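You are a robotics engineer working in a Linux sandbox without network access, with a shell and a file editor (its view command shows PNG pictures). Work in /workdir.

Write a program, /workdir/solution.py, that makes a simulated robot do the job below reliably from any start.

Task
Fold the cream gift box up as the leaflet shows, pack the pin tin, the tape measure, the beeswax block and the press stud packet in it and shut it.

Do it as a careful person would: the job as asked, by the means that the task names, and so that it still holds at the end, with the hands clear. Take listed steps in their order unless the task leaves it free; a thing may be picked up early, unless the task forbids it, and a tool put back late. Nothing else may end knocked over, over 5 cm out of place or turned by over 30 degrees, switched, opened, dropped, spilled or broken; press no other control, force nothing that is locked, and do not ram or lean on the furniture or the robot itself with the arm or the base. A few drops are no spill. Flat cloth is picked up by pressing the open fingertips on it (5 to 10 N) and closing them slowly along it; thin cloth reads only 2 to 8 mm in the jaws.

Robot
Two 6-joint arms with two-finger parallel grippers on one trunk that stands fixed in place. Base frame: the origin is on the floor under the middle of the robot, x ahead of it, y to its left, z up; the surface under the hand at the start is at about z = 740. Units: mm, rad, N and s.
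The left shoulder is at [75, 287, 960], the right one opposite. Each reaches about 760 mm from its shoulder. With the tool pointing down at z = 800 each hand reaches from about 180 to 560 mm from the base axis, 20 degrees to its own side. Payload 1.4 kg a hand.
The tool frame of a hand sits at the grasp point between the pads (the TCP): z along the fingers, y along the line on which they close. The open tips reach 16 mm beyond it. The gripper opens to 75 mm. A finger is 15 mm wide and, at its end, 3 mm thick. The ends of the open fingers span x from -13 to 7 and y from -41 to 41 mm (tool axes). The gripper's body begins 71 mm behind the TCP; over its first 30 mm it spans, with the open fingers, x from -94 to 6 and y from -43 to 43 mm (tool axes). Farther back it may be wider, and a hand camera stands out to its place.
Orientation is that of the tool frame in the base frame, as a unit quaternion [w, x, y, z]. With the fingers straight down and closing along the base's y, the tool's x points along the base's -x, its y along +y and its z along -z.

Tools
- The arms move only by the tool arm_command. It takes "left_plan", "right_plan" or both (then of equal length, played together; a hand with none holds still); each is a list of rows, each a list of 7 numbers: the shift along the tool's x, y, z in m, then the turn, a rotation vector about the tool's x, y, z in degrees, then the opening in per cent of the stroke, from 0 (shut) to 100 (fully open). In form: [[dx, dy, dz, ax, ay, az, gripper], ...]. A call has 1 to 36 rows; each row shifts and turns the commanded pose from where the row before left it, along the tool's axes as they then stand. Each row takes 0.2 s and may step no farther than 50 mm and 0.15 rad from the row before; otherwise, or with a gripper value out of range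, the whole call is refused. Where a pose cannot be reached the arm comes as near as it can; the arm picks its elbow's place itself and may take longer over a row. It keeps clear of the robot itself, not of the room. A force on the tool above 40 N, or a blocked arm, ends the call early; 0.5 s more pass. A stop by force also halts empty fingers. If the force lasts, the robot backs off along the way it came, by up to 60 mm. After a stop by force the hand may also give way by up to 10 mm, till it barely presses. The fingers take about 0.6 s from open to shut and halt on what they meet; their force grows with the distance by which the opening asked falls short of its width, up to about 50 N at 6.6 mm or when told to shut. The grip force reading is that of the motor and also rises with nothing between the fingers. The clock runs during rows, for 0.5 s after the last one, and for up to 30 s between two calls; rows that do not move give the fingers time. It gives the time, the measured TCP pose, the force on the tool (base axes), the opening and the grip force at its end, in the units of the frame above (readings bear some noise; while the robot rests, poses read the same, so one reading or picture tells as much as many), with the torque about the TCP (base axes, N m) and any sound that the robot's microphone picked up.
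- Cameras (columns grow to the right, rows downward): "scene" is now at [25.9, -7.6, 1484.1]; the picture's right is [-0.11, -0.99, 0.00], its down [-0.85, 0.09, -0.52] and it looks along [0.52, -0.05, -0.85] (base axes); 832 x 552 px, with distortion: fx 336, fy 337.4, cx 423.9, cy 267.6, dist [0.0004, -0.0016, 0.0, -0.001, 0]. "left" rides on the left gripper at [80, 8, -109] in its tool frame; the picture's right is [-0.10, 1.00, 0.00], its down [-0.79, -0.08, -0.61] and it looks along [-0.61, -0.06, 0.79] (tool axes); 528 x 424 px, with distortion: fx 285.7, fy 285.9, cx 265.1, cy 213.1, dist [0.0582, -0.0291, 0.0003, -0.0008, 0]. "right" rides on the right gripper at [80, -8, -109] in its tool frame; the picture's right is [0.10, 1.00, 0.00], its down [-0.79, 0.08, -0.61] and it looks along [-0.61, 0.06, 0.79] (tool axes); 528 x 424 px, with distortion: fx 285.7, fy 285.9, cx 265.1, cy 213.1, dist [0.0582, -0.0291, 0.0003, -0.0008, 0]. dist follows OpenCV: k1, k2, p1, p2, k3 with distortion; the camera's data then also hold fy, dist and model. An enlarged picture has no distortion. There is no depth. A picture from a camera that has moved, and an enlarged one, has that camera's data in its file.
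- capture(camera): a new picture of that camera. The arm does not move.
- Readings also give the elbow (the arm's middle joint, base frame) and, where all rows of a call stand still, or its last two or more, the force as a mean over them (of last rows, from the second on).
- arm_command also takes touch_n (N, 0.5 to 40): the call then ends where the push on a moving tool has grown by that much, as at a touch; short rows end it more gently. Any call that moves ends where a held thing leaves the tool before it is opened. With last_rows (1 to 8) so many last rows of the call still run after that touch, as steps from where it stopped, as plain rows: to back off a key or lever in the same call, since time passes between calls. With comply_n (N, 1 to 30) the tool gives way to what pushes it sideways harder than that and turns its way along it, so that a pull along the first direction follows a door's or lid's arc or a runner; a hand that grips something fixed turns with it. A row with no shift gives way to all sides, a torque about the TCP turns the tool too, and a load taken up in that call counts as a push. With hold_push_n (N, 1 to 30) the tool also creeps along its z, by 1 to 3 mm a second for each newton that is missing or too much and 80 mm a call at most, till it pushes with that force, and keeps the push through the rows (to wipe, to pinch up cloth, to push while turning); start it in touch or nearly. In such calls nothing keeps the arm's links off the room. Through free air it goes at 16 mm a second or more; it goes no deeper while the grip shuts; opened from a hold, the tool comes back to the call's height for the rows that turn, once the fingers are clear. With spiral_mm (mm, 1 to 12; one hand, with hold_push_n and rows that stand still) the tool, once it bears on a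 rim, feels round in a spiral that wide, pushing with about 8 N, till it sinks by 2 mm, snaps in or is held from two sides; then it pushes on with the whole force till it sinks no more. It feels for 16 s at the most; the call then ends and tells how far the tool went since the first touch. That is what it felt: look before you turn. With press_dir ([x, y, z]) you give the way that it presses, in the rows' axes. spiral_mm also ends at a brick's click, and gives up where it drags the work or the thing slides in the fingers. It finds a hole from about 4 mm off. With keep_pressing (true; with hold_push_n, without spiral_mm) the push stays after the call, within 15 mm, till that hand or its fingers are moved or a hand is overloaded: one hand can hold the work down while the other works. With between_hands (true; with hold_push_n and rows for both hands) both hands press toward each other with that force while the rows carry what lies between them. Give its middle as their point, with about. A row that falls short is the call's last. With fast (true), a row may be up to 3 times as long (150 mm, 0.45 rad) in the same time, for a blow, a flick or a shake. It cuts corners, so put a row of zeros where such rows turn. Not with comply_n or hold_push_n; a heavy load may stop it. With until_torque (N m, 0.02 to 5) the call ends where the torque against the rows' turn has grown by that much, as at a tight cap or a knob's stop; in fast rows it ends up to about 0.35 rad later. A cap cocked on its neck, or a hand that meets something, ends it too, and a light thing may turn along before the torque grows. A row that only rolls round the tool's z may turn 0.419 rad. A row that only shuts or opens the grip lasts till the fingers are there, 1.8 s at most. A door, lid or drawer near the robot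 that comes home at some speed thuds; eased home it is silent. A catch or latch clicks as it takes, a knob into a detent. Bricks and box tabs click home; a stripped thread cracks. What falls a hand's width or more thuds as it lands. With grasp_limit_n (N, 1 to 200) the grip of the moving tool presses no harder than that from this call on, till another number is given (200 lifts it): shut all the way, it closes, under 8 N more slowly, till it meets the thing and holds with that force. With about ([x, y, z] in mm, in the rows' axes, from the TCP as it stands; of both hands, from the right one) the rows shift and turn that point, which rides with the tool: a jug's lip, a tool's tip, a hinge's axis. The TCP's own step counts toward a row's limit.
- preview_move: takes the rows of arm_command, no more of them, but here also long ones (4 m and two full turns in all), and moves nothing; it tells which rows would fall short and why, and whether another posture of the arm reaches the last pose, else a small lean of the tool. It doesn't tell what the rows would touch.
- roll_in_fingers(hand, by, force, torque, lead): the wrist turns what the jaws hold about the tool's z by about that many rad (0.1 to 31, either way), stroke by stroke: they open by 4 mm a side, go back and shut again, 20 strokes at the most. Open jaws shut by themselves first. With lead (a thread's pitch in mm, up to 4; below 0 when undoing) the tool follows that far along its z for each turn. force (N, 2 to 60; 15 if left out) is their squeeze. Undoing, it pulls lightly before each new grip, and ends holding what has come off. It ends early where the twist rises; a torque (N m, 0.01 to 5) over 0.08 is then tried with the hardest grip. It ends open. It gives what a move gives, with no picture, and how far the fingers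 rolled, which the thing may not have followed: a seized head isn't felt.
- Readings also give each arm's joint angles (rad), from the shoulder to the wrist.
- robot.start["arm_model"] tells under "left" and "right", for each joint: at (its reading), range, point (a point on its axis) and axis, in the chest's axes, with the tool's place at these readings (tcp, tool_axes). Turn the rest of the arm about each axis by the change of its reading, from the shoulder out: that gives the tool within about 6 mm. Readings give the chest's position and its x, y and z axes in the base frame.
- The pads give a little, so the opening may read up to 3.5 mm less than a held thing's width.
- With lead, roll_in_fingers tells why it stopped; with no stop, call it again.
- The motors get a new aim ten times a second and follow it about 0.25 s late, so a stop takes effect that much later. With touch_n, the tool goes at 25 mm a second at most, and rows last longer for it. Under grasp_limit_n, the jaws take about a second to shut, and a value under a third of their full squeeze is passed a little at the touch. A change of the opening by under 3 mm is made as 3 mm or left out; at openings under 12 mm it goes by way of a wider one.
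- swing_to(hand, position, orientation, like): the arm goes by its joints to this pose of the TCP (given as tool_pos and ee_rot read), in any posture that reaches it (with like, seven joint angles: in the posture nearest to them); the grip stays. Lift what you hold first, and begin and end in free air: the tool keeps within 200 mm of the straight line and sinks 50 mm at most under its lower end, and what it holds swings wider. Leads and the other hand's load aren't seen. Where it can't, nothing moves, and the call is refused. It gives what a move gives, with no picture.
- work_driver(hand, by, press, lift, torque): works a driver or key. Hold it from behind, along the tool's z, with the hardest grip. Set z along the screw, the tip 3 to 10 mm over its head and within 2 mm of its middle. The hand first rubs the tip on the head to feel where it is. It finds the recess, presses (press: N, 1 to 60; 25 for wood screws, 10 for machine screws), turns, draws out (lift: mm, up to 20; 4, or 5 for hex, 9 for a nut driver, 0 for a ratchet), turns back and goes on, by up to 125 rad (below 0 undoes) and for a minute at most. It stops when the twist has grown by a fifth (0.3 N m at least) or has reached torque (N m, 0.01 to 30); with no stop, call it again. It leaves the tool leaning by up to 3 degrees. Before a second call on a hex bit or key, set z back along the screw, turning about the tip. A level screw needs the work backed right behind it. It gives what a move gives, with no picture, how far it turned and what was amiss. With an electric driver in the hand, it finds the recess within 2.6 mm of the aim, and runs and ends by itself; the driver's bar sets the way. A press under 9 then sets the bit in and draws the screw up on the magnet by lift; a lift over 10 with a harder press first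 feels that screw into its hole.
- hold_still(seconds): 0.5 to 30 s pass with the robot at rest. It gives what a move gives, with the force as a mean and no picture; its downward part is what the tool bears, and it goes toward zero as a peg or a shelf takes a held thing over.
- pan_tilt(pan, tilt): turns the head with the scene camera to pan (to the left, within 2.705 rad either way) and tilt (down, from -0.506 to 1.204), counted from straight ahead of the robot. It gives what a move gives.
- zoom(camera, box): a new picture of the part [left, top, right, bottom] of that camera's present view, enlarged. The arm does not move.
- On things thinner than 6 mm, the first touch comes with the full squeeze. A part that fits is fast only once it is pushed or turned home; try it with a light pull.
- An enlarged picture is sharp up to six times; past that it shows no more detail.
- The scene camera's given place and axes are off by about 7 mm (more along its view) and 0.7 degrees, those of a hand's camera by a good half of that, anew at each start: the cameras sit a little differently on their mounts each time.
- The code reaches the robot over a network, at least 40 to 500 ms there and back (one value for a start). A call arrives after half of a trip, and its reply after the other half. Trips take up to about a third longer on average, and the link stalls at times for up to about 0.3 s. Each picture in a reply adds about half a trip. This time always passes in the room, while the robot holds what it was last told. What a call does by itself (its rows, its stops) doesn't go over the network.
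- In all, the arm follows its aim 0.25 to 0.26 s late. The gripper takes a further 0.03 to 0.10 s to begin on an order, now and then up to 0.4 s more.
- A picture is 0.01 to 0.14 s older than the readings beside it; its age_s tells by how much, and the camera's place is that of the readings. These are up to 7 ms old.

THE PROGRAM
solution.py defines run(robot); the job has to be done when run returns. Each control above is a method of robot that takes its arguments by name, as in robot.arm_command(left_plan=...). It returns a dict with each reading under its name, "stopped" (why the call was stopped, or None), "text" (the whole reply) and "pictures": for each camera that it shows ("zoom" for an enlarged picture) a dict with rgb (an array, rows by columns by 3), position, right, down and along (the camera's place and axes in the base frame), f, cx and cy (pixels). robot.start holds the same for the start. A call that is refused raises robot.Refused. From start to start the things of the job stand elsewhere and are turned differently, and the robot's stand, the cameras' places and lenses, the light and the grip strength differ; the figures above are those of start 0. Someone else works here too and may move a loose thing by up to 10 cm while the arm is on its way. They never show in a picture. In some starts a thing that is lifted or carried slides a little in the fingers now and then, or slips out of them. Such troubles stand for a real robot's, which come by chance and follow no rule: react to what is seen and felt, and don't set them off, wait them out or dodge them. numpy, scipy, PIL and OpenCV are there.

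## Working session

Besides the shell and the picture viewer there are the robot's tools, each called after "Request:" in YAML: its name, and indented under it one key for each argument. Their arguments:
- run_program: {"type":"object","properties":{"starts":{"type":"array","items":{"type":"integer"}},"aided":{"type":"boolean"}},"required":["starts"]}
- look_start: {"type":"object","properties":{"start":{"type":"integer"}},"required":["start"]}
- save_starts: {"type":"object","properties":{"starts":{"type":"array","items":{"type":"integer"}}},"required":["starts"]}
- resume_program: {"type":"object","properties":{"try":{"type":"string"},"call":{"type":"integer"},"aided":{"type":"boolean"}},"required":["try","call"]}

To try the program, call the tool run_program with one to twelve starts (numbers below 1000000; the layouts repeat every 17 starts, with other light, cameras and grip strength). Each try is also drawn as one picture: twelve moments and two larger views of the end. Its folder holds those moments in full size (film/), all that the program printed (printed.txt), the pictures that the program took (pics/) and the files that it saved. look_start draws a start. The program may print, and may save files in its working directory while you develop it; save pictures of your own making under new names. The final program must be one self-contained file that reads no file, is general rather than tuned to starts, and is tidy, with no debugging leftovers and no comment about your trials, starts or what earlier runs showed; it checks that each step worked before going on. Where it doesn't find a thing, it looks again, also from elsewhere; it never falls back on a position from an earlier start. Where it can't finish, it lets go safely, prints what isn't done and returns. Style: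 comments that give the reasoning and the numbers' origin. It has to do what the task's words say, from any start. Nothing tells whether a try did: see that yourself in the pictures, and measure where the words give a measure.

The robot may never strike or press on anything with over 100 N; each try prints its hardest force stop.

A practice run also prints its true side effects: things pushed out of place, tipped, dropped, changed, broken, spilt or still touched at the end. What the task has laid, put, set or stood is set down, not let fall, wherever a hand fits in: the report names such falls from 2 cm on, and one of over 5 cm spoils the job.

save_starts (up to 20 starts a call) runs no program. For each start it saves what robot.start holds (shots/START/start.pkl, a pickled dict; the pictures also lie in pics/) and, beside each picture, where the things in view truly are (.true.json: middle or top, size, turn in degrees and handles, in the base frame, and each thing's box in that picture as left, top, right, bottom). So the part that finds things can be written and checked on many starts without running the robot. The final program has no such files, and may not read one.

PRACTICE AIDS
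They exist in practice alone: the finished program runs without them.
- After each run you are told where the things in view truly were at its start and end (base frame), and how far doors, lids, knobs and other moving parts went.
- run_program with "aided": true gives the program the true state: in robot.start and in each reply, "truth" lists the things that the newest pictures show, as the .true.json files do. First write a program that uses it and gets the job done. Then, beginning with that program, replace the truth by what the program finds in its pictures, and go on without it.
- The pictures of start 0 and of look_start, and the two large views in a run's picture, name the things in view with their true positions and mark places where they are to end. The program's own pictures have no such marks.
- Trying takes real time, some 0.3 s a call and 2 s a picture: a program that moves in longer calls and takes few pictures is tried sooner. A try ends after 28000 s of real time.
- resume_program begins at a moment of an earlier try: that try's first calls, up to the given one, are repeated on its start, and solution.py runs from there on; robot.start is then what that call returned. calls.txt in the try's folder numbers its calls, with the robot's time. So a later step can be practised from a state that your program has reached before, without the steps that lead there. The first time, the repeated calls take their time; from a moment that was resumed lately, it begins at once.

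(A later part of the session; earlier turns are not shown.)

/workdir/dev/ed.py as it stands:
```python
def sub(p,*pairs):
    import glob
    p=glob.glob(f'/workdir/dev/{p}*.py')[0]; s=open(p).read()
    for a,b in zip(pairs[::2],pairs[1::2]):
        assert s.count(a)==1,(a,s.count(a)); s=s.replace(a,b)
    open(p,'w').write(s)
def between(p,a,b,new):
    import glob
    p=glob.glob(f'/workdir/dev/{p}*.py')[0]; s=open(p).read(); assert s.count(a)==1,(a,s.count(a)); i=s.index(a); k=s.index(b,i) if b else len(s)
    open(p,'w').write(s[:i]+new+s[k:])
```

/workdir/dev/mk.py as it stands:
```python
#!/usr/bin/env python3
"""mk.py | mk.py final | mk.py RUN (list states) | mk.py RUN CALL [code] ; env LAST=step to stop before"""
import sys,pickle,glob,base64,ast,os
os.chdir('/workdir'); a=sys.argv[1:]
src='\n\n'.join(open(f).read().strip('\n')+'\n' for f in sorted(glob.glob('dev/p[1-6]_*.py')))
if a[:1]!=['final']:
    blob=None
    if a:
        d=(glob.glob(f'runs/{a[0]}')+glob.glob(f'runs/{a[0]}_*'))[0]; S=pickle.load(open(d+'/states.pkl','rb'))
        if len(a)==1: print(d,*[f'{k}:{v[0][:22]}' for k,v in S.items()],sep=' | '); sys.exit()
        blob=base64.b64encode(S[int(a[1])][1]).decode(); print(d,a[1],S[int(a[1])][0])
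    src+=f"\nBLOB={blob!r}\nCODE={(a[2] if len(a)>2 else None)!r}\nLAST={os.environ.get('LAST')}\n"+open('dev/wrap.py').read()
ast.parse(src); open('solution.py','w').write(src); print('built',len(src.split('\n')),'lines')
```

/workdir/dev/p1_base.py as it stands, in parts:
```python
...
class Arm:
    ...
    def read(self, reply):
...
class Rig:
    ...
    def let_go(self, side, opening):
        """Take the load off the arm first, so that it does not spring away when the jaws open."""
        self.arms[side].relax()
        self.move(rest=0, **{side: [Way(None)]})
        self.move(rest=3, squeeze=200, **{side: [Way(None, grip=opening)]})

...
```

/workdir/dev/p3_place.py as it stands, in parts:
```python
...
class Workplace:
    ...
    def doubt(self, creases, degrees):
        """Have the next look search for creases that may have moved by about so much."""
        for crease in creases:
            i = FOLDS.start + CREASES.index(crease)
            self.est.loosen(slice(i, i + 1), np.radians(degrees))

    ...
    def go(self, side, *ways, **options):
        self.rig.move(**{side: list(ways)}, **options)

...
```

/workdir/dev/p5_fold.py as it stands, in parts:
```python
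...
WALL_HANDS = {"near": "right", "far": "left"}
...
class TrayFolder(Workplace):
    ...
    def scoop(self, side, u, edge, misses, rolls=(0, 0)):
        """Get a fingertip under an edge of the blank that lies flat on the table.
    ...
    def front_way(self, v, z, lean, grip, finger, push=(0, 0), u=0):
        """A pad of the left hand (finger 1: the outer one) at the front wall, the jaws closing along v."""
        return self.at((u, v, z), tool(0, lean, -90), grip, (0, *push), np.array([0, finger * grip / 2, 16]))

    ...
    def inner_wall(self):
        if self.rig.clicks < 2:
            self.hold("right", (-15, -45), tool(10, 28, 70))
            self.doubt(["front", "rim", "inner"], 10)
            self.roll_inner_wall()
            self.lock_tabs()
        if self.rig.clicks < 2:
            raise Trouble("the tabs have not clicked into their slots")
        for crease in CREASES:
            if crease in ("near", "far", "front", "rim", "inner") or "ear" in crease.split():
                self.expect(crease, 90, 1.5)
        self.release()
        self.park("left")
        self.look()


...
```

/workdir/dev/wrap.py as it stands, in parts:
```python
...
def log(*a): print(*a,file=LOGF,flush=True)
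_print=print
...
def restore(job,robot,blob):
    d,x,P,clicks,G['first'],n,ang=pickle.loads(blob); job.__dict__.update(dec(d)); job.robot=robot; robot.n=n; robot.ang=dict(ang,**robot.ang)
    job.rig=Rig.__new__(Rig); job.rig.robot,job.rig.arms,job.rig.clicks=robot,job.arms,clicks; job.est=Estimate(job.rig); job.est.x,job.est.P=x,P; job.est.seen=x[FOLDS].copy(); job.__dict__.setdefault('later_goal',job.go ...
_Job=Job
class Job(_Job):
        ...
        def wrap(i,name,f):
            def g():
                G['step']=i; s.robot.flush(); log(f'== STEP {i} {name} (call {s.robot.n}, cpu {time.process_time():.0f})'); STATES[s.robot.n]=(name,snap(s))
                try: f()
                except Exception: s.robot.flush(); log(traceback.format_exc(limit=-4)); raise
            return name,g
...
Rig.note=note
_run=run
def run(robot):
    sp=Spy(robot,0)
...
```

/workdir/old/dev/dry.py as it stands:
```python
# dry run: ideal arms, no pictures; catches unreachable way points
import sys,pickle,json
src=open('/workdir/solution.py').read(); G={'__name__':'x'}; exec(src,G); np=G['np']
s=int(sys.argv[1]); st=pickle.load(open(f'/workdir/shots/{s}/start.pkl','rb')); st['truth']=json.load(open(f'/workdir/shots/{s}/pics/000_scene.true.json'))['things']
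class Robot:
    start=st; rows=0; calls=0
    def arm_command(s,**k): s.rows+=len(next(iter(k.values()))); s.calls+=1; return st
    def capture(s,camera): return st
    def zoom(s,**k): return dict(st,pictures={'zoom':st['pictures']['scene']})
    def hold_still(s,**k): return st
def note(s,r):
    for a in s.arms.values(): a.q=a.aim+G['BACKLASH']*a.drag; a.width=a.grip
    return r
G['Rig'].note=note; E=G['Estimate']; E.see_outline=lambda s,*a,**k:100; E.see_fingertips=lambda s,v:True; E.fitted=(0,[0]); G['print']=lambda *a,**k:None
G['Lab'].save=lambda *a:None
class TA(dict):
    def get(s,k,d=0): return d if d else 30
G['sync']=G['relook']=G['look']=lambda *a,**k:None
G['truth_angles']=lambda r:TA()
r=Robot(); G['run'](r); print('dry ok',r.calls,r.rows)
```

```bash
cd /workdir; cat > /tmp/e3.py <<'E'
exec(open('dev/ed.py').read())
sub('p5','''            self.doubt(["front", "rim", "inner"], 10)
''','''            self.doubt(["front", "rim", "inner"], 25)
''')
s=open('dev/wrap.py').read()
s=s.replace("job.__dict__.setdefault('later_goal',job.goal)","job.__dict__.setdefault('later_goal',job.goal); job.__dict__.setdefault('lifts',dict.fromkeys(WALL_HANDS,0))")
s=s.replace("_run=run\n","if EXTRA: exec(EXTRA)\n_run=run\n")
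open('dev/wrap.py','w').write(s)
s=open('dev/mk.py').read()
s=s.replace('''\\nLAST={os.environ.get('LAST')}\\n"''','''\\nLAST={os.environ.get('LAST')}\\nEXTRA={(open(os.environ['EXTRA']).read() if 'EXTRA' in os.environ else None)!r}\\n"''')
open('dev/mk.py','w').write(s)
E
python3 /tmp/e3.py; python3 dev/dry.py 380 6 14 2>&1 | tail -20; echo ---- variant; sed -e 's/^LIM=/j.lifts=dict(near=2,far=2); _r=j.roll_inner_wall\ndef rr(): j.expect("rim",40); j.expect("inner",60); _r()\nj.roll_inner_wall=rr; _iw=j.inner_wall\ndef iw(): j.rig.clicks=0; _iw()\nj.inner_wall=iw\nLIM=/' dev/dry.py > /tmp/dry2.py; python3 /tmp/dry2.py 380 6 14 2>&1 | tail -20
```

```text
dry 188 1598
6 scoop rslab=30(cam)@1313
6 lift_wall rtab=4(body)@1356 rslab=20(cam)@1351 rlim=8(j4)@1356
6 push_wall hands=39(body-finger)@1412
7 push_wall hands=36(finger-body)@1412
11 fold_ear hands=46(finger-body)@1487
---- variant
dry 223 1848
6 scoop rslab=30(cam)@1313
6 lift_wall rtab=4(body)@1356 rslab=20(cam)@1351 rlim=8(j4)@1356
6 push_wall hands=39(body-finger)@1412
7 push_wall hands=36(finger-body)@1412
11 fold_ear hands=46(finger-body)@1487
13 roll_inner_wall hands=49(wrist-body)@1577
13 release hands=44(wrist-body)@1285
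```

```bash
cd /workdir; cat > /tmp/extra1.py <<'E'
_init=Job.__init__
def _i(s,robot):
    _init(s,robot); G['k']=(0,2,3)[int(abs(robot.start['left_tool_pos'][0])*10)%3]; s.lifts=dict.fromkeys(WALL_HANDS,G['k']); log('VARIANT',G['k']); _print('variant',G['k'])
Job.__init__=_i
def _scoop(s,side,u,edge,misses,rolls=(0,0)): return _Job.scoop(s,side,u,edge,misses+(G['k'] if u==0 else 0),rolls)
Job.scoop=_scoop
_lock=Job.lock_tabs
def _l(s):
    if G.get('once'): return _lock(s)
    G['once']=1; s.rig.let_go('left',24); s.go('left',s.front_way(88,10,0,24,1),s.front_way(88,90,0,24,1),speed=15)
Job.lock_tabs=_l
E
EXTRA=/tmp/extra1.py LAST=14 python3 dev/mk.py
```

```text
built 2072 lines
```

Request:
run_program:
  starts: [4250,4252,4253,4255,4256,4259,4260,4262,4263,4264]
  aided: true

```text
start 4250: the program ran to its end; ended at 312 s after 188 calls; force stops 0; side effects: kit box is still touched; picture: runs/081_start4250/film.png
truly, at the start (base frame, mm): cream gift box middle [353.0, -239.0, 741.0], turned 156.0 degrees; pin tin middle [259.0, 216.0, 749.0], turned -103.0 degrees; cream gift box inside top [352.0, -240.0, 742.0], turned 156.0 degrees; tape measure middle [350.0, 31.0, 750.0], turned 169.0 degrees; beeswax block middle [366.0, 111.0, 749.0], turned 59.0 degrees; press stud packet middle [510.0, 11.0, 749.0], turned 54.0 degrees; cream gift box right side middle [240.0, -188.0, 741.0], turned to -0.0 degrees (shut 90.0, open 0.0); cream gift box right front ear middle [285.0, -91.0, 741.0], turned to -0.0 degrees (shut 90.0, open 0.0); cream gift box front wall middle [397.0, -141.0, 741.0], turned to -0.0 degrees (shut 90.0, open 0.0); cream gift box wall top middle [410.0, -114.0, 741.0], turned to -0.0 degrees (shut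 90.0, open 0.0); cream gift box right back ear middle [197.0, -285.0, 741.0], turned to 0.0 degrees (shut 90.0, open 0.0); cream gift box inner wall middle [422.0, -87.0, 741.0], turned to -0.0 degrees (shut 90.0, open 0.0); cream gift box back wall middle [309.0, -336.0, 741.0], turned to -0.0 degrees (shut 90.0, open 0.0); cream gift box left side middle [465.0, -290.0, 741.0], turned to -0.0 degrees (shut 90.0, open 0.0); cream gift box left front ear middle [509.0, -193.0, 741.0], turned to -0.0 degrees (shut 90.0, open 0.0); cream gift box right lid wing middle [160.0, -387.0, 741.0], turned to 0.0 degrees (shut 90.0, open 0.0)
truly, at the end (base frame, mm): cream gift box middle [369.0, -89.0, 741.0], turned -171.0 degrees; pin tin middle [259.0, 216.0, 749.0], turned -103.0 degrees; cream gift box inside top [369.0, -90.0, 742.0], turned -171.0 degrees; tape measure middle [493.0, 148.0, 750.0], turned -165.0 degrees; beeswax block middle [360.0, 168.0, 749.0], turned 69.0 degrees; cream gift box front wall middle [352.0, 17.0, 741.0], turned to -0.0 degrees (shut 90.0, open 0.0); cream gift box right side middle [247.0, -109.0, 741.0], turned to 0.0 degrees (shut 90.0, open 0.0); cream gift box right front ear middle [230.0, -4.0, 741.0], turned to 0.0 degrees (shut 90.0, open 0.0); cream gift box wall top middle [347.0, 46.0, 741.0], turned to 0.0 degrees (shut 90.0, open 0.0); cream gift box inner wall middle [342.0, 75.0, 741.0], turned to 0.0 degrees (shut 90.0, open 0.0); cream gift box back wall middle [387.0, -195.0, 741.0], turned to 0.0 degrees (shut 90.0, open 0.0); cream gift box right back ear middle [265.0, -214.0, 741.0], turned to 0.0 degrees (shut 90.0, open 0.0); cream gift box left side middle [491.0, -69.0, 741.0], turned to 0.0 degrees (shut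 90.0, open 0.0); cream gift box left front ear middle [473.0, 36.0, 741.0], turned to 0.0 degrees (shut 90.0, open 0.0); cream gift box left back ear middle [508.0, -174.0, 741.0], turned to 0.0 degrees (shut 90.0, open 0.0); cream gift box lid middle [404.0, -297.0, 741.0], turned to 0.0 degrees (shut 90.0, open 0.0)
truly, parts that move: cream gift box right side turns from 90 (shut) to 0 (open) degrees: -0 at the start, -0 to -0 on the way, 0 at the end; cream gift box right front ear turns from 90 (shut) to 0 (open) degrees: -0 at the start, -0 to -0 on the way, 0 at the end; cream gift box front wall turns from 90 (shut) to 0 (open) degrees: -0 at the start, -0 to -0 on the way, -0 at the end; cream gift box wall top turns from 90 (shut) to 0 (open) degrees: -0 at the start, -0 to -0 on the way, 0 at the end; cream gift box right back ear turns from 90 (shut) to 0 (open) degrees: 0 at the start, 0 to 0 on the way, 0 at the end; cream gift box inner wall turns from 90 (shut) to 0 (open) degrees: -0 at the start, -0 to -0 on the way, 0 at the end; cream gift box back wall turns from 90 (shut) to 0 (open) degrees: -0 at the start, -0 to -0 on the way, 0 at the end; cream gift box left side turns from 90 (shut) to 0 (open) degrees: -0 at the start, -0 to -0 on the way, 0 at the end
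variant 2
Trying to fold up the near side wall: left hand out of reach, approached as far as the arm can: row 3 (row 3: the arm would meet the robot's body; short by 5.0 mm and 0.017 rad)
Standing back: left hand out of reach, approached as far as the arm can: row 4 (row 4: the arm would meet the robot's body; short by 8.0 mm and 0.0 rad)
Trying to fold up the near side wall: left hand out of reach, approached as far as the arm can: row 16 (row 16: joint 4 at its end (1 is at the shoulder); short by 12.0 mm and 0.017 rad)
Trying to fold up the near side wall: left hand out of reach, approached as far as the arm can: row 3 (row 3: the arm would meet the robot's body; short by 4.0 mm and 0.017 rad)
Standing back: left hand out of reach, approached as far as the arm can: row 3 (row 3: the arm would meet the robot's body; short by 6.0 mm and 0.0 rad)
Not done: fold up the near side wall; fold up the far side wall; fold in the near back ear; fold in the far back ear; fold in the near front ear; fold in the far front ear; fold up the front wall; roll the inner wall over and lock its tabs
calls 188 t 312 cpu 16

start 4252: the program ran to its end; ended at 791 s after 481 calls; force stops 0; side effects: kit box is still touched; picture: runs/081_start4252/film.png
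truly, at the start (base frame, mm): cream gift box middle [373.0, -191.0, 741.0], turned 143.0 degrees; pin tin middle [315.0, 43.0, 749.0], turned 147.0 degrees; cream gift box inside top [372.0, -192.0, 742.0], turned 143.0 degrees; tape measure middle [368.0, 205.0, 750.0], turned 140.0 degrees; beeswax block middle [280.0, 205.0, 749.0], turned 14.0 degrees; press stud packet middle [487.0, 67.0, 749.0], turned -156.0 degrees; cream gift box right front ear middle [339.0, -31.0, 741.0], turned to -0.0 degrees (shut 90.0, open 0.0); cream gift box right side middle [274.0, -116.0, 741.0], turned to 0.0 degrees (shut 90.0, open 0.0); cream gift box right back ear middle [211.0, -201.0, 741.0], turned to 0.0 degrees (shut 90.0, open 0.0); cream gift box back wall middle [309.0, -276.0, 741.0], turned to -0.0 degrees (shut 90.0, open 0.0); cream gift box front wall middle [438.0, -105.0, 741.0], turned to -0.0 degrees (shut 90.0, open 0.0); cream gift box inner wall middle [473.0, -58.0, 741.0], turned to -0.0 degrees (shut 90.0, open 0.0); cream gift box wall top middle [456.0, -81.0, 741.0], turned to -0.0 degrees (shut 90.0, open 0.0); cream gift box right lid wing middle [153.0, -293.0, 741.0], turned to 0.0 degrees (shut 90.0, open 0.0); cream gift box left side middle [472.0, -265.0, 741.0], turned to 0.0 degrees (shut 90.0, open 0.0); cream gift box lid middle [246.0, -359.0, 741.0], turned to -0.0 degrees (shut 90.0, open 0.0)
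truly, at the end (base frame, mm): cream gift box middle [373.0, -91.0, 741.0], turned -169.0 degrees; cream gift box inside top [373.0, -92.0, 742.0], turned -169.0 degrees; tape measure middle [368.0, 205.0, 750.0], turned 140.0 degrees; beeswax block middle [280.0, 205.0, 749.0], turned 14.0 degrees; press stud packet middle [545.0, 239.0, 749.0], turned 175.0 degrees; cream gift box front wall middle [353.0, 14.0, 741.0], turned to 0.0 degrees (shut 90.0, open 0.0); cream gift box right front ear middle [232.0, -9.0, 741.0], turned to 0.0 degrees (shut 90.0, open 0.0); cream gift box right side middle [251.0, -114.0, 741.0], turned to 0.0 degrees (shut 90.0, open 0.0); cream gift box wall top middle [347.0, 44.0, 741.0], turned to 0.0 degrees (shut 90.0, open 0.0); cream gift box inner wall middle [342.0, 73.0, 741.0], turned to -0.0 degrees (shut 90.0, open 0.0); cream gift box back wall middle [393.0, -196.0, 741.0], turned to 0.0 degrees (shut 90.0, open 0.0); cream gift box right back ear middle [272.0, -219.0, 741.0], turned to 0.1 degrees (shut 90.0, open 0.0); cream gift box left front ear middle [474.0, 37.0, 741.0], turned to 0.0 degrees (shut 90.0, open 0.0); cream gift box left side middle [494.0, -68.0, 741.0], turned to 0.0 degrees (shut 90.0, open 0.0); cream gift box left back ear middle [514.0, -172.0, 741.0], turned to 0.1 degrees (shut 90.0, open 0.0); cream gift box lid middle [412.0, -298.0, 741.0], turned to -0.0 degrees (shut 90.0, open 0.0)
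truly, parts that move: cream gift box right front ear turns from 90 (shut) to 0 (open) degrees: -0 at the start, -0 to -0 on the way, 0 at the end; cream gift box right side turns from 90 (shut) to 0 (open) degrees: 0 at the start, 0 to 0 on the way, 0 at the end; cream gift box right back ear turns from 90 (shut) to 0 (open) degrees: 0 at the start, 0 to 0.1 on the way, 0.1 at the end; cream gift box back wall turns from 90 (shut) to 0 (open) degrees: -0 at the start, -0 to 0.1 on the way, 0 at the end; cream gift box front wall turns from 90 (shut) to 0 (open) degrees: -0 at the start, -0 to -0 on the way, 0 at the end; cream gift box inner wall turns from 90 (shut) to 0 (open) degrees: -0 at the start, -0 to -0 on the way, -0 at the end; cream gift box wall top turns from 90 (shut) to 0 (open) degrees: -0 at the start, -0 to -0 on the way, 0 at the end; cream gift box right lid wing turns from 90 (shut) to 0 (open) degrees: 0 at the start, 0 to 0.1 on the way, 0.1 at the end
variant 3
Trying to slide the box there: the flat box does not follow the fingers
Trying to slide the box there: the flat box does not follow the fingers
Trying to fold up the near side wall: left hand out of reach, approached as far as the arm can: row 3 (row 3: the arm would meet the robot's body; short by 12.0 mm and 0.035 rad)
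Standing back: left hand out of reach, approached as far as the arm can: row 3 (row 3: the arm would meet the robot's body; short by 5.0 mm and 0.0 rad)
Trying to fold up the near side wall: left hand out of reach, approached as far as the arm can: row 17 (row 17: joint 4 at its end (1 is at the shoulder); short by 32.0 mm and 0.035 rad)
Trying to fold up the near side wall: left hand out of reach, approached as far as the arm can: row 3 (row 3: the arm would meet the robot's body; short by 27.0 mm and 0.087 rad)
Standing back: left hand out of reach, approached as far as the arm can: row 3 (row 3: the arm would meet the robot's body; short by 7.0 mm and 0.0 rad)
Not done: fold up the near side wall; fold up the far side wall; fold in the near back ear; fold in the far back ear; fold in the near front ear; fold in the far front ear; fold up the front wall; roll the inner wall over and lock its tabs
calls 481 t 791 cpu 27

start 4253: the program ran to its end; ended at 497 s after 257 calls; force stops 0; side effects: kit box is still touched; picture: runs/081_start4253/film.png
truly, at the start (base frame, mm): cream gift box middle [480.0, -363.0, 741.0], turned 164.0 degrees; pin tin middle [583.0, -53.0, 749.0], turned -148.0 degrees; cream gift box inside top [479.0, -365.0, 742.0], turned 164.0 degrees; tape measure middle [390.0, -37.0, 750.0], turned -142.0 degrees; beeswax block middle [491.0, 38.0, 749.0], turned -112.0 degrees; press stud packet middle [460.0, 127.0, 749.0], turned -161.0 degrees; cream gift box right front ear middle [391.0, -227.0, 741.0], turned to -0.0 degrees (shut 90.0, open 0.0); cream gift box right side middle [361.0, -329.0, 741.0], turned to 0.0 degrees (shut 90.0, open 0.0); cream gift box right back ear middle [332.0, -432.0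, 741.0], turned to 0.0 degrees (shut 90.0, open 0.0); cream gift box front wall middle [509.0, -260.0, 741.0], turned to -0.0 degrees (shut 90.0, open 0.0); cream gift box wall top middle [517.0, -232.0, 741.0], turned to -0.0 degrees (shut 90.0, open 0.0); cream gift box inner wall middle [526.0, -203.0, 741.0], turned to -0.0 degrees (shut 90.0, open 0.0); cream gift box back wall middle [450.0, -466.0, 741.0], turned to -0.0 degrees (shut 90.0, open 0.0); cream gift box right lid wing middle [311.0, -538.0, 741.0], turned to 0.0 degrees (shut 90.0, open 0.0); cream gift box left front ear middle [628.0, -295.0, 741.0], turned to -0.0 degrees (shut 90.0, open 0.0); cream gift box left side middle [599.0, -397.0, 741.0], turned to 0.0 degrees (shut 90.0, open 0.0)
truly, at the end (base frame, mm): cream gift box middle [378.0, -97.0, 741.0], turned -170.0 degrees; pin tin middle [562.0, 90.0, 749.0], turned -140.0 degrees; cream gift box inside top [379.0, -98.0, 742.0], turned -170.0 degrees; tape measure middle [361.0, 172.0, 750.0], turned -120.0 degrees; beeswax block middle [537.0, 184.0, 749.0], turned -103.0 degrees; cream gift box front wall middle [360.0, 9.0, 741.0], turned to 0.0 degrees (shut 90.0, open 0.0); cream gift box right side middle [257.0, -118.0, 741.0], turned to 0.0 degrees (shut 90.0, open 0.0); cream gift box right front ear middle [239.0, -13.0, 741.0], turned to 0.0 degrees (shut 90.0, open 0.0); cream gift box wall top middle [355.0, 38.0, 741.0], turned to 0.0 degrees (shut 90.0, open 0.0); cream gift box inner wall middle [350.0, 67.0, 741.0], turned to 0.0 degrees (shut 90.0, open 0.0); cream gift box back wall middle [397.0, -203.0, 741.0], turned to -0.0 degrees (shut 90.0, open 0.0); cream gift box right back ear middle [275.0, -223.0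, 741.0], turned to 0.0 degrees (shut 90.0, open 0.0); cream gift box left side middle [500.0, -76.0, 741.0], turned to 0.0 degrees (shut 90.0, open 0.0); cream gift box left front ear middle [482.0, 29.0, 741.0], turned to 0.0 degrees (shut 90.0, open 0.0); cream gift box left back ear middle [518.0, -181.0, 741.0], turned to 0.0 degrees (shut 90.0, open 0.0); cream gift box lid middle [414.0, -305.0, 741.0], turned to -0.0 degrees (shut 90.0, open 0.0)
truly, parts that move: cream gift box right front ear turns from 90 (shut) to 0 (open) degrees: -0 at the start, -0 to -0 on the way, 0 at the end; cream gift box right side turns from 90 (shut) to 0 (open) degrees: 0 at the start, 0 to 0 on the way, 0 at the end; cream gift box right back ear turns from 90 (shut) to 0 (open) degrees: 0 at the start, 0 to 0 on the way, 0 at the end; cream gift box front wall turns from 90 (shut) to 0 (open) degrees: -0 at the start, -0 to -0 on the way, 0 at the end; cream gift box wall top turns from 90 (shut) to 0 (open) degrees: -0 at the start, -0 to -0 on the way, 0 at the end; cream gift box inner wall turns from 90 (shut) to 0 (open) degrees: -0 at the start, -0 to -0 on the way, 0 at the end; cream gift box back wall turns from 90 (shut) to 0 (open) degrees: -0 at the start, -0 to -0 on the way, -0 at the end; cream gift box right lid wing turns from 90 (shut) to 0 (open) degrees: 0 at the start, 0 to 0.1 on the way, 0.1 at the end
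variant 3
Trying to fold up the near side wall: left hand out of reach, approached as far as the arm can: row 3 (row 3: the arm would meet the robot's body; short by 9.0 mm and 0.035 rad)
Standing back: left hand out of reach, approached as far as the arm can: row 3 (row 3: the arm would meet the robot's body; short by 10.0 mm and 0.0 rad)
Trying to fold up the near side wall: left hand out of reach, approached as far as the arm can: row 17 (row 17: joint 4 at its end (1 is at the shoulder); short by 15.0 mm and 0.017 rad)
Trying to fold up the near side wall: left hand out of reach, approached as far as the arm can: row 3 (row 3: the arm would meet the robot's body; short by 11.0 mm and 0.035 rad)
Standing back: left hand out of reach, approached as far as the arm can: row 2 (row 2: the arm would meet the robot's body; short by 5.0 mm and 0.0 rad)
Not done: fold up the near side wall; fold up the far side wall; fold in the near back ear; fold in the far back ear; fold in the near front ear; fold in the far front ear; fold up the front wall; roll the inner wall over and lock its tabs
calls 257 t 497 cpu 20

start 4255: the program ran to its end; ended at 334 s after 201 calls; force stops 0; side effects: none; picture: runs/081_start4255/film.png
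truly, at the start (base frame, mm): cream gift box middle [445.0, -65.0, 741.0], turned -149.0 degrees; pin tin middle [432.0, 326.0, 749.0], turned -66.0 degrees; cream gift box inside top [445.0, -66.0, 742.0], turned -149.0 degrees; tape measure middle [463.0, 213.0, 750.0], turned 137.0 degrees; beeswax block middle [606.0, 110.0, 749.0], turned -81.0 degrees; press stud packet middle [605.0, 329.0, 749.0], turned -118.0 degrees; cream gift box right lid wing middle [459.0, -307.0, 741.0], turned to 0.0 degrees (shut 90.0, open 0.0); cream gift box right back ear middle [395.0, -220.0, 741.0], turned to 0.0 degrees (shut 90.0, open 0.0); cream gift box inner wall middle [358.0, 78.0, 741.0], turned to -0.0 degrees (shut 90.0, open 0.0); cream gift box wall top middle [373.0, 53.0, 741.0], turned to -0.0 degrees (shut 90.0, open 0.0); cream gift box lid flap middle [606.0, -329.0, 741.0], turned to -0.0 degrees (shut 90.0, open 0.0); cream gift box lid middle [554.0, -245.0, 741.0], turned to 0.0 degrees (shut 90.0, open 0.0); cream gift box left front ear middle [494.0, 91.0, 741.0], turned to -0.0 degrees (shut 90.0, open 0.0); cream gift box front wall middle [389.0, 27.0, 741.0], turned to -0.0 degrees (shut 90.0, open 0.0); cream gift box back wall middle [500.0, -156.0, 741.0], turned to -0.0 degrees (shut 90.0, open 0.0); cream gift box right side middle [339.0, -129.0, 741.0], turned to 0.0 degrees (shut 90.0, open 0.0)
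truly, at the end (base frame, mm): cream gift box middle [403.0, -138.0, 741.0], turned -169.0 degrees; pin tin middle [432.0, 326.0, 749.0], turned -66.0 degrees; cream gift box inside top [403.0, -139.0, 742.0], turned -169.0 degrees; tape measure middle [463.0, 213.0, 750.0], turned 137.0 degrees; beeswax block middle [606.0, 110.0, 749.0], turned -81.0 degrees; press stud packet middle [605.0, 329.0, 749.0], turned -118.0 degrees; cream gift box right lid wing middle [331.0, -370.0, 741.0], turned to 0.1 degrees (shut 90.0, open 0.0); cream gift box lid flap middle [461.0, -442.0, 741.0], turned to 0.1 degrees (shut 90.0, open 0.0); cream gift box lid middle [442.0, -345.0, 741.0], turned to 0.0 degrees (shut 90.0, open 0.0); cream gift box right back ear middle [303.0, -264.0, 752.0], turned to 10.4 degrees (shut 90.0, open 0.0); cream gift box back wall middle [423.0, -243.0, 741.0], turned to -0.0 degrees (shut 90.0, open 0.0); cream gift box left lid wing middle [555.0, -327.0, 741.0], turned to 0.1 degrees (shut 90.0, open 0.0); cream gift box right side middle [282.0, -160.0, 747.0], turned to 13.4 degrees (shut 90.0, open 0.0); cream gift box inner wall middle [372.0, 26.0, 741.0], turned to -0.0 degrees (shut 90.0, open 0.0); cream gift box left back ear middle [544.0, -219.0, 741.0], turned to 0.0 degrees (shut 90.0, open 0.0)
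truly, parts that move: cream gift box right lid wing turns from 90 (shut) to 0 (open) degrees: 0 at the start, 0 to 0.1 on the way, 0.1 at the end; cream gift box right back ear turns from 90 (shut) to 0 (open) degrees: 0 at the start, -0.6 to 48.2 on the way, 10.4 at the end; cream gift box inner wall turns from 90 (shut) to 0 (open) degrees: -0 at the start, -0 to -0 on the way, -0 at the end; cream gift box wall top turns from 90 (shut) to 0 (open) degrees: -0 at the start, -0 to 0.1 on the way, 0.1 at the end; cream gift box lid flap turns from 90 (shut) to 0 (open) degrees: -0 at the start, -0 to 0.1 on the way, 0.1 at the end; cream gift box lid turns from 90 (shut) to 0 (open) degrees: 0 at the start, 0 to 0 on the way, 0 at the end; cream gift box left front ear turns from 90 (shut) to 0 (open) degrees: -0 at the start, -0 to -0 on the way, 0 at the end; cream gift box front wall turns from 90 (shut) to 0 (open) degrees: -0 at the start, -0 to -0 on the way, 0 at the end
variant 2
Trying to fold up the near side wall: left hand out of reach, approached as far as the arm can: row 2 (row 2: the arm would meet the robot's body; short by 16.0 mm and 0.052 rad)
Standing back: left hand out of reach, approached as far as the arm can: row 1 (row 1: the arm would meet the robot's body; short by 14.0 mm and 0.0 rad)
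Trying to fold up the near side wall: left hand out of reach, approached as far as the arm can: row 8 (row 8: the arm would meet the robot's body; short by 13.0 mm and 0.0 rad)
Standing back: left hand out of reach, approached as far as the arm can: row 1 (row 1: the arm would meet the robot's body; short by 17.0 mm and 0.0 rad)
Trying to fold up the near side wall: the left hand is held up by something
Not done: fold up the near side wall; fold up the far side wall; fold in the near back ear; fold in the far back ear; fold in the near front ear; fold in the far front ear; fold up the front wall; roll the inner wall over and lock its tabs
calls 201 t 334 cpu 15

start 4256: the program ran to its end; ended at 331 s after 179 calls; force stops 0; side effects: kit box is still touched; picture: runs/081_start4256/film.png
truly, at the start (base frame, mm): cream gift box middle [395.0, -215.0, 741.0], turned 170.0 degrees; pin tin middle [324.0, 118.0, 749.0], turned -179.0 degrees; cream gift box inside top [395.0, -217.0, 742.0], turned 170.0 degrees; tape measure middle [354.0, 267.0, 750.0], turned -70.0 degrees; beeswax block middle [441.0, 165.0, 749.0], turned 21.0 degrees; press stud packet middle [475.0, 287.0, 749.0], turned -163.0 degrees; cream gift box right front ear middle [292.0, -89.0, 741.0], turned to -0.0 degrees (shut 90.0, open 0.0); cream gift box right side middle [273.0, -194.0, 741.0], turned to 0.0 degrees (shut 90.0, open 0.0); cream gift box front wall middle [413.0, -110.0, 741.0], turned to -0.0 degrees (shut 90.0, open 0.0); cream gift box wall top middle [418.0, -80.0, 741.0], turned to -0.0 degrees (shut 90.0, open 0.0); cream gift box inner wall middle [423.0, -51.0, 741.0], turned to -0.0 degrees (shut 90.0, open 0.0); cream gift box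 right back ear middle [255.0, -299.0, 741.0], turned to 0.0 degrees (shut 90.0, open 0.0); cream gift box back wall middle [377.0, -321.0, 741.0], turned to -0.0 degrees (shut 90.0, open 0.0); cream gift box left front ear middle [535.0, -132.0, 741.0], turned to -0.0 degrees (shut 90.0, open 0.0); cream gift box left side middle [517.0, -237.0, 741.0], turned to 0.0 degrees (shut 90.0, open 0.0); cream gift box left back ear middle [498.0, -341.0, 741.0], turned to 0.0 degrees (shut 90.0, open 0.0)
truly, at the end (base frame, mm): cream gift box middle [387.0, -109.0, 741.0], turned -170.0 degrees; pin tin middle [326.0, 163.0, 749.0], turned -177.0 degrees; cream gift box inside top [387.0, -111.0, 742.0], turned -170.0 degrees; tape measure middle [354.0, 267.0, 750.0], turned -70.0 degrees; cream gift box front wall middle [369.0, -4.0, 741.0], turned to 0.0 degrees (shut 90.0, open 0.0); cream gift box right side middle [265.0, -131.0, 741.0], turned to 0.0 degrees (shut 90.0, open 0.0); cream gift box right front ear middle [247.0, -26.0, 741.0], turned to 0.0 degrees (shut 90.0, open 0.0); cream gift box wall top middle [364.0, 26.0, 741.0], turned to 0.0 degrees (shut 90.0, open 0.0); cream gift box inner wall middle [359.0, 55.0, 741.0], turned to 0.0 degrees (shut 90.0, open 0.0); cream gift box back wall middle [406.0, -215.0, 741.0], turned to 0.0 degrees (shut 90.0, open 0.0); cream gift box right back ear middle [284.0, -235.0, 741.0], turned to 0.0 degrees (shut 90.0, open 0.0); cream gift box left side middle [509.0, -88.0, 741.0], turned to 0.0 degrees (shut 90.0, open 0.0); cream gift box left front ear middle [490.0, 17.0, 741.0], turned to 0.0 degrees (shut 90.0, open 0.0); cream gift box left back ear middle [527.0, -193.0, 741.0], turned to 0.0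 degrees (shut 90.0, open 0.0); cream gift box lid middle [423.0, -317.0, 741.0], turned to -0.0 degrees (shut 90.0, open 0.0); cream gift box right lid wing middle [312.0, -340.0, 741.0], turned to 0.1 degrees (shut 90.0, open 0.0)
truly, parts that move: cream gift box right front ear turns from 90 (shut) to 0 (open) degrees: -0 at the start, -0 to -0 on the way, 0 at the end; cream gift box right side turns from 90 (shut) to 0 (open) degrees: 0 at the start, 0 to 0 on the way, 0 at the end; cream gift box front wall turns from 90 (shut) to 0 (open) degrees: -0 at the start, -0 to -0 on the way, 0 at the end; cream gift box wall top turns from 90 (shut) to 0 (open) degrees: -0 at the start, -0 to -0 on the way, 0 at the end; cream gift box inner wall turns from 90 (shut) to 0 (open) degrees: -0 at the start, -0 to -0 on the way, 0 at the end; cream gift box right back ear turns from 90 (shut) to 0 (open) degrees: 0 at the start, 0 to 0 on the way, 0 at the end; cream gift box back wall turns from 90 (shut) to 0 (open) degrees: -0 at the start, -0.1 to -0 on the way, 0 at the end; cream gift box left front ear turns from 90 (shut) to 0 (open) degrees: -0 at the start, -0 to -0 on the way, 0 at the end
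variant 3
Trying to fold up the near side wall: left hand out of reach, approached as far as the arm can: row 3 (row 3: the arm would meet the robot's body; short by 12.0 mm and 0.035 rad)
Standing back: left hand out of reach, approached as far as the arm can: row 1 (row 1: the arm would meet the robot's body; short by 17.0 mm and 0.0 rad)
Trying to fold up the near side wall: left hand out of reach, approached as far as the arm can: row 18 (row 18: joint 4 at its end (1 is at the shoulder); short by 9.0 mm and 0.017 rad)
Trying to fold up the near side wall: left hand out of reach, approached as far as the arm can: row 3 (row 3: the arm would meet the robot's body; short by 18.0 mm and 0.052 rad)
Standing back: left hand out of reach, approached as far as the arm can: row 1 (row 1: the arm would meet the robot's body; short by 14.0 mm and 0.0 rad)
Not done: fold up the near side wall; fold up the far side wall; fold in the near back ear; fold in the far back ear; fold in the near front ear; fold in the far front ear; fold up the front wall; roll the inner wall over and lock its tabs
calls 179 t 331 cpu 15

start 4259: the program ran to its end; ended at 1138 s after 567 calls; force stops 0; side effects: none; picture: runs/081_start4259/film.png
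truly, at the start (base frame, mm): cream gift box middle [302.0, -260.0, 741.0], turned -165.0 degrees; pin tin middle [296.0, 147.0, 749.0], turned 36.0 degrees; cream gift box inside top [302.0, -262.0, 742.0], turned -165.0 degrees; tape measure middle [318.0, 39.0, 750.0], turned -122.0 degrees; beeswax block middle [437.0, -2.0, 749.0], turned 118.0 degrees; press stud packet middle [450.0, 81.0, 749.0], turned -1.0 degrees; cream gift box front wall middle [274.0, -157.0, 741.0], turned to -0.0 degrees (shut 90.0, open 0.0); cream gift box left side middle [421.0, -229.0, 741.0], turned to 0.0 degrees (shut 90.0, open 0.0); cream gift box wall top middle [267.0, -128.0, 741.0], turned to -0.0 degrees (shut 90.0, open 0.0); cream gift box left front ear middle [394.0, -126.0, 741.0], turned to -0.0 degrees (shut 90.0, open 0.0); cream gift box back wall middle [329.0, -364.0, 741.0], turned to -0.0 degrees (shut 90.0, open 0.0); cream gift box inner wall middle [260.0, -99.0, 741.0], turned to -0.0 degrees (shut 90.0, open 0.0); cream gift box right side middle [182.0, -292.0, 741.0], turned to 0.0 degrees (shut 90.0, open 0.0); cream gift box left back ear middle [448.0, -332.0, 741.0], turned to 0.0 degrees (shut 90.0, open 0.0); cream gift box right back ear middle [209.0, -395.0, 741.0], turned to 0.0 degrees (shut 90.0, open 0.0); cream gift box lid middle [355.0, -464.0, 741.0], turned to 0.0 degrees (shut 90.0, open 0.0)
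truly, at the end (base frame, mm): cream gift box middle [371.0, -113.0, 741.0], turned -172.0 degrees; pin tin middle [296.0, 147.0, 749.0], turned 36.0 degrees; cream gift box inside top [371.0, -114.0, 742.0], turned -172.0 degrees; tape measure middle [398.0, 169.0, 750.0], turned -97.0 degrees; beeswax block middle [529.0, 144.0, 749.0], turned 162.0 degrees; press stud packet middle [486.0, 223.0, 749.0], turned -9.0 degrees; cream gift box lid flap middle [417.0, -419.0, 741.0], turned to 0.0 degrees (shut 90.0, open 0.0); cream gift box right lid wing middle [290.0, -342.0, 741.0], turned to 0.0 degrees (shut 90.0, open 0.0); cream gift box lid middle [402.0, -321.0, 741.0], turned to -0.0 degrees (shut 90.0, open 0.0); cream gift box right back ear middle [317.0, -198.0, 768.0], turned to 91.3 degrees (shut 90.0, open 0.0); cream gift box back wall middle [387.0, -219.0, 741.0], turned to -0.0 degrees (shut 90.0, open 0.0); cream gift box left lid wing middle [515.0, -308.0, 741.0], turned to 0.0 degrees (shut 90.0, open 0.0); cream gift box left back ear middle [448.0, -177.0, 768.0], turned to 95.0 degrees (shut 90.0, open 0.0); cream gift box right side middle [277.0, -127.0, 769.0], turned to 91.3 degrees (shut 90.0, open 0.0); box leaflet middle [649.0, -251.0, 873.0], turned -83.0 degrees
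truly, parts that move: cream gift box front wall turns from 90 (shut) to 0 (open) degrees: -0 at the start, -4.3 to 90.6 on the way, 89.5 at the end; cream gift box left side turns from 90 (shut) to 0 (open) degrees: 0 at the start, 0 to 150.5 on the way, 90.6 at the end; cream gift box wall top turns from 90 (shut) to 0 (open) degrees: -0 at the start, -0 to 102.9 on the way, 87.8 at the end; cream gift box left front ear turns from 90 (shut) to 0 (open) degrees: -0 at the start, -33.3 to 164.5 on the way, 89.6 at the end; cream gift box back wall turns from 90 (shut) to 0 (open) degrees: -0 at the start, -2.6 to 1.1 on the way, -0 at the end; cream gift box inner wall turns from 90 (shut) to 0 (open) degrees: -0 at the start, -0 to 99.6 on the way, 91.4 at the end; cream gift box right side turns from 90 (shut) to 0 (open) degrees: 0 at the start, 0 to 155.1 on the way, 91.3 at the end; cream gift box left back ear turns from 90 (shut) to 0 (open) degrees: 0 at the start, -29.2 to 161 on the way, 95 at the end
variant 0
Trying to roll the inner wall over and lock its tabs: the tabs have not clicked into their slots
The box is folded, packed and shut.
calls 567 t 1137 cpu 39

start 4260: the program ran to its end; ended at 62 s after 32 calls; force stops 0; side effects: none; picture: runs/081_start4260/film.png
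truly, at the start (base frame, mm): cream gift box middle [388.0, -258.0, 741.0], turned -147.0 degrees; pin tin middle [347.0, 172.0, 749.0], turned -99.0 degrees; cream gift box inside top [389.0, -259.0, 742.0], turned -147.0 degrees; tape measure middle [507.0, -4.0, 750.0], turned 0.0 degrees; beeswax block middle [315.0, 39.0, 749.0], turned 129.0 degrees; press stud packet middle [492.0, 139.0, 749.0], turned 110.0 degrees; cream gift box front wall middle [330.0, -168.0, 741.0], turned to -0.0 degrees (shut 90.0, open 0.0); cream gift box right side middle [284.0, -325.0, 741.0], turned to 0.0 degrees (shut 90.0, open 0.0); cream gift box wall top middle [314.0, -142.0, 741.0], turned to -0.0 degrees (shut 90.0, open 0.0); cream gift box back wall middle [446.0, -348.0, 741.0], turned to -0.0 degrees (shut 90.0, open 0.0); cream gift box right front ear middle [227.0, -235.0, 741.0], turned to -0.0 degrees (shut 90.0, open 0.0); cream gift box inner wall middle [298.0, -118.0, 741.0], turned to -0.0 degrees (shut 90.0, open 0.0); cream gift box left side middle [492.0, -191.0, 741.0], turned to 0.0 degrees (shut 90.0, open 0.0); cream gift box right back ear middle [342.0, -414.0, 741.0], turned to 0.0 degrees (shut 90.0, open 0.0); cream gift box left front ear middle [434.0, -101.0, 741.0], turned to -0.0 degrees (shut 90.0, open 0.0); cream gift box left back ear middle [549.0, -281.0, 741.0], turned to 0.0 degrees (shut 90.0, open 0.0)
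truly, at the end (base frame, mm): cream gift box middle [388.0, -258.0, 741.0], turned -147.0 degrees; pin tin middle [347.0, 172.0, 749.0], turned -99.0 degrees; cream gift box inside top [389.0, -259.0, 742.0], turned -147.0 degrees; tape measure middle [507.0, -4.0, 750.0], turned 0.0 degrees; beeswax block middle [315.0, 39.0, 749.0], turned 129.0 degrees; press stud packet middle [492.0, 139.0, 749.0], turned 110.0 degrees; cream gift box right back ear middle [342.0, -414.0, 741.0], turned to 0.0 degrees (shut 90.0, open 0.0); cream gift box right lid wing middle [408.0, -500.0, 741.0], turned to 0.0 degrees (shut 90.0, open 0.0); cream gift box right side middle [284.0, -325.0, 741.0], turned to 0.0 degrees (shut 90.0, open 0.0); cream gift box back wall middle [446.0, -348.0, 741.0], turned to -0.0 degrees (shut 90.0, open 0.0); cream gift box lid middle [502.0, -435.0, 741.0], turned to 0.0 degrees (shut 90.0, open 0.0); cream gift box right front ear middle [227.0, -235.0, 741.0], turned to -0.0 degrees (shut 90.0, open 0.0); cream gift box lid flap middle [556.0, -519.0, 741.0], turned to -0.0 degrees (shut 90.0, open 0.0); cream gift box front wall middle [330.0, -168.0, 741.0], turned to -0.0 degrees (shut 90.0, open 0.0); cream gift box left lid wing middle [600.0, -376.0, 741.0], turned to 0.0 degrees (shut 90.0, open 0.0); cream gift box left back ear middle [549.0, -281.0, 741.0], turned to 0.0 degrees (shut 90.0, open 0.0)
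truly, parts that move: cream gift box front wall turns from 90 (shut) to 0 (open) degrees: -0 at the start, -0 to -0 on the way, -0 at the end; cream gift box right side turns from 90 (shut) to 0 (open) degrees: 0 at the start, 0 to 0 on the way, 0 at the end; cream gift box wall top turns from 90 (shut) to 0 (open) degrees: -0 at the start, -0 to -0 on the way, -0 at the end; cream gift box back wall turns from 90 (shut) to 0 (open) degrees: -0 at the start, -0 to -0 on the way, -0 at the end; cream gift box right front ear turns from 90 (shut) to 0 (open) degrees: -0 at the start, -0 to -0 on the way, -0 at the end; cream gift box inner wall turns from 90 (shut) to 0 (open) degrees: -0 at the start, -0 to -0 on the way, -0 at the end; cream gift box left side turns from 90 (shut) to 0 (open) degrees: 0 at the start, 0 to 0 on the way, 0 at the end; cream gift box right back ear turns from 90 (shut) to 0 (open) degrees: 0 at the start, 0 to 0 on the way, 0 at the end
variant 3
Trying to find the flat box: the flat box is not to be seen
Trying to find the flat box: the flat box is not to be seen
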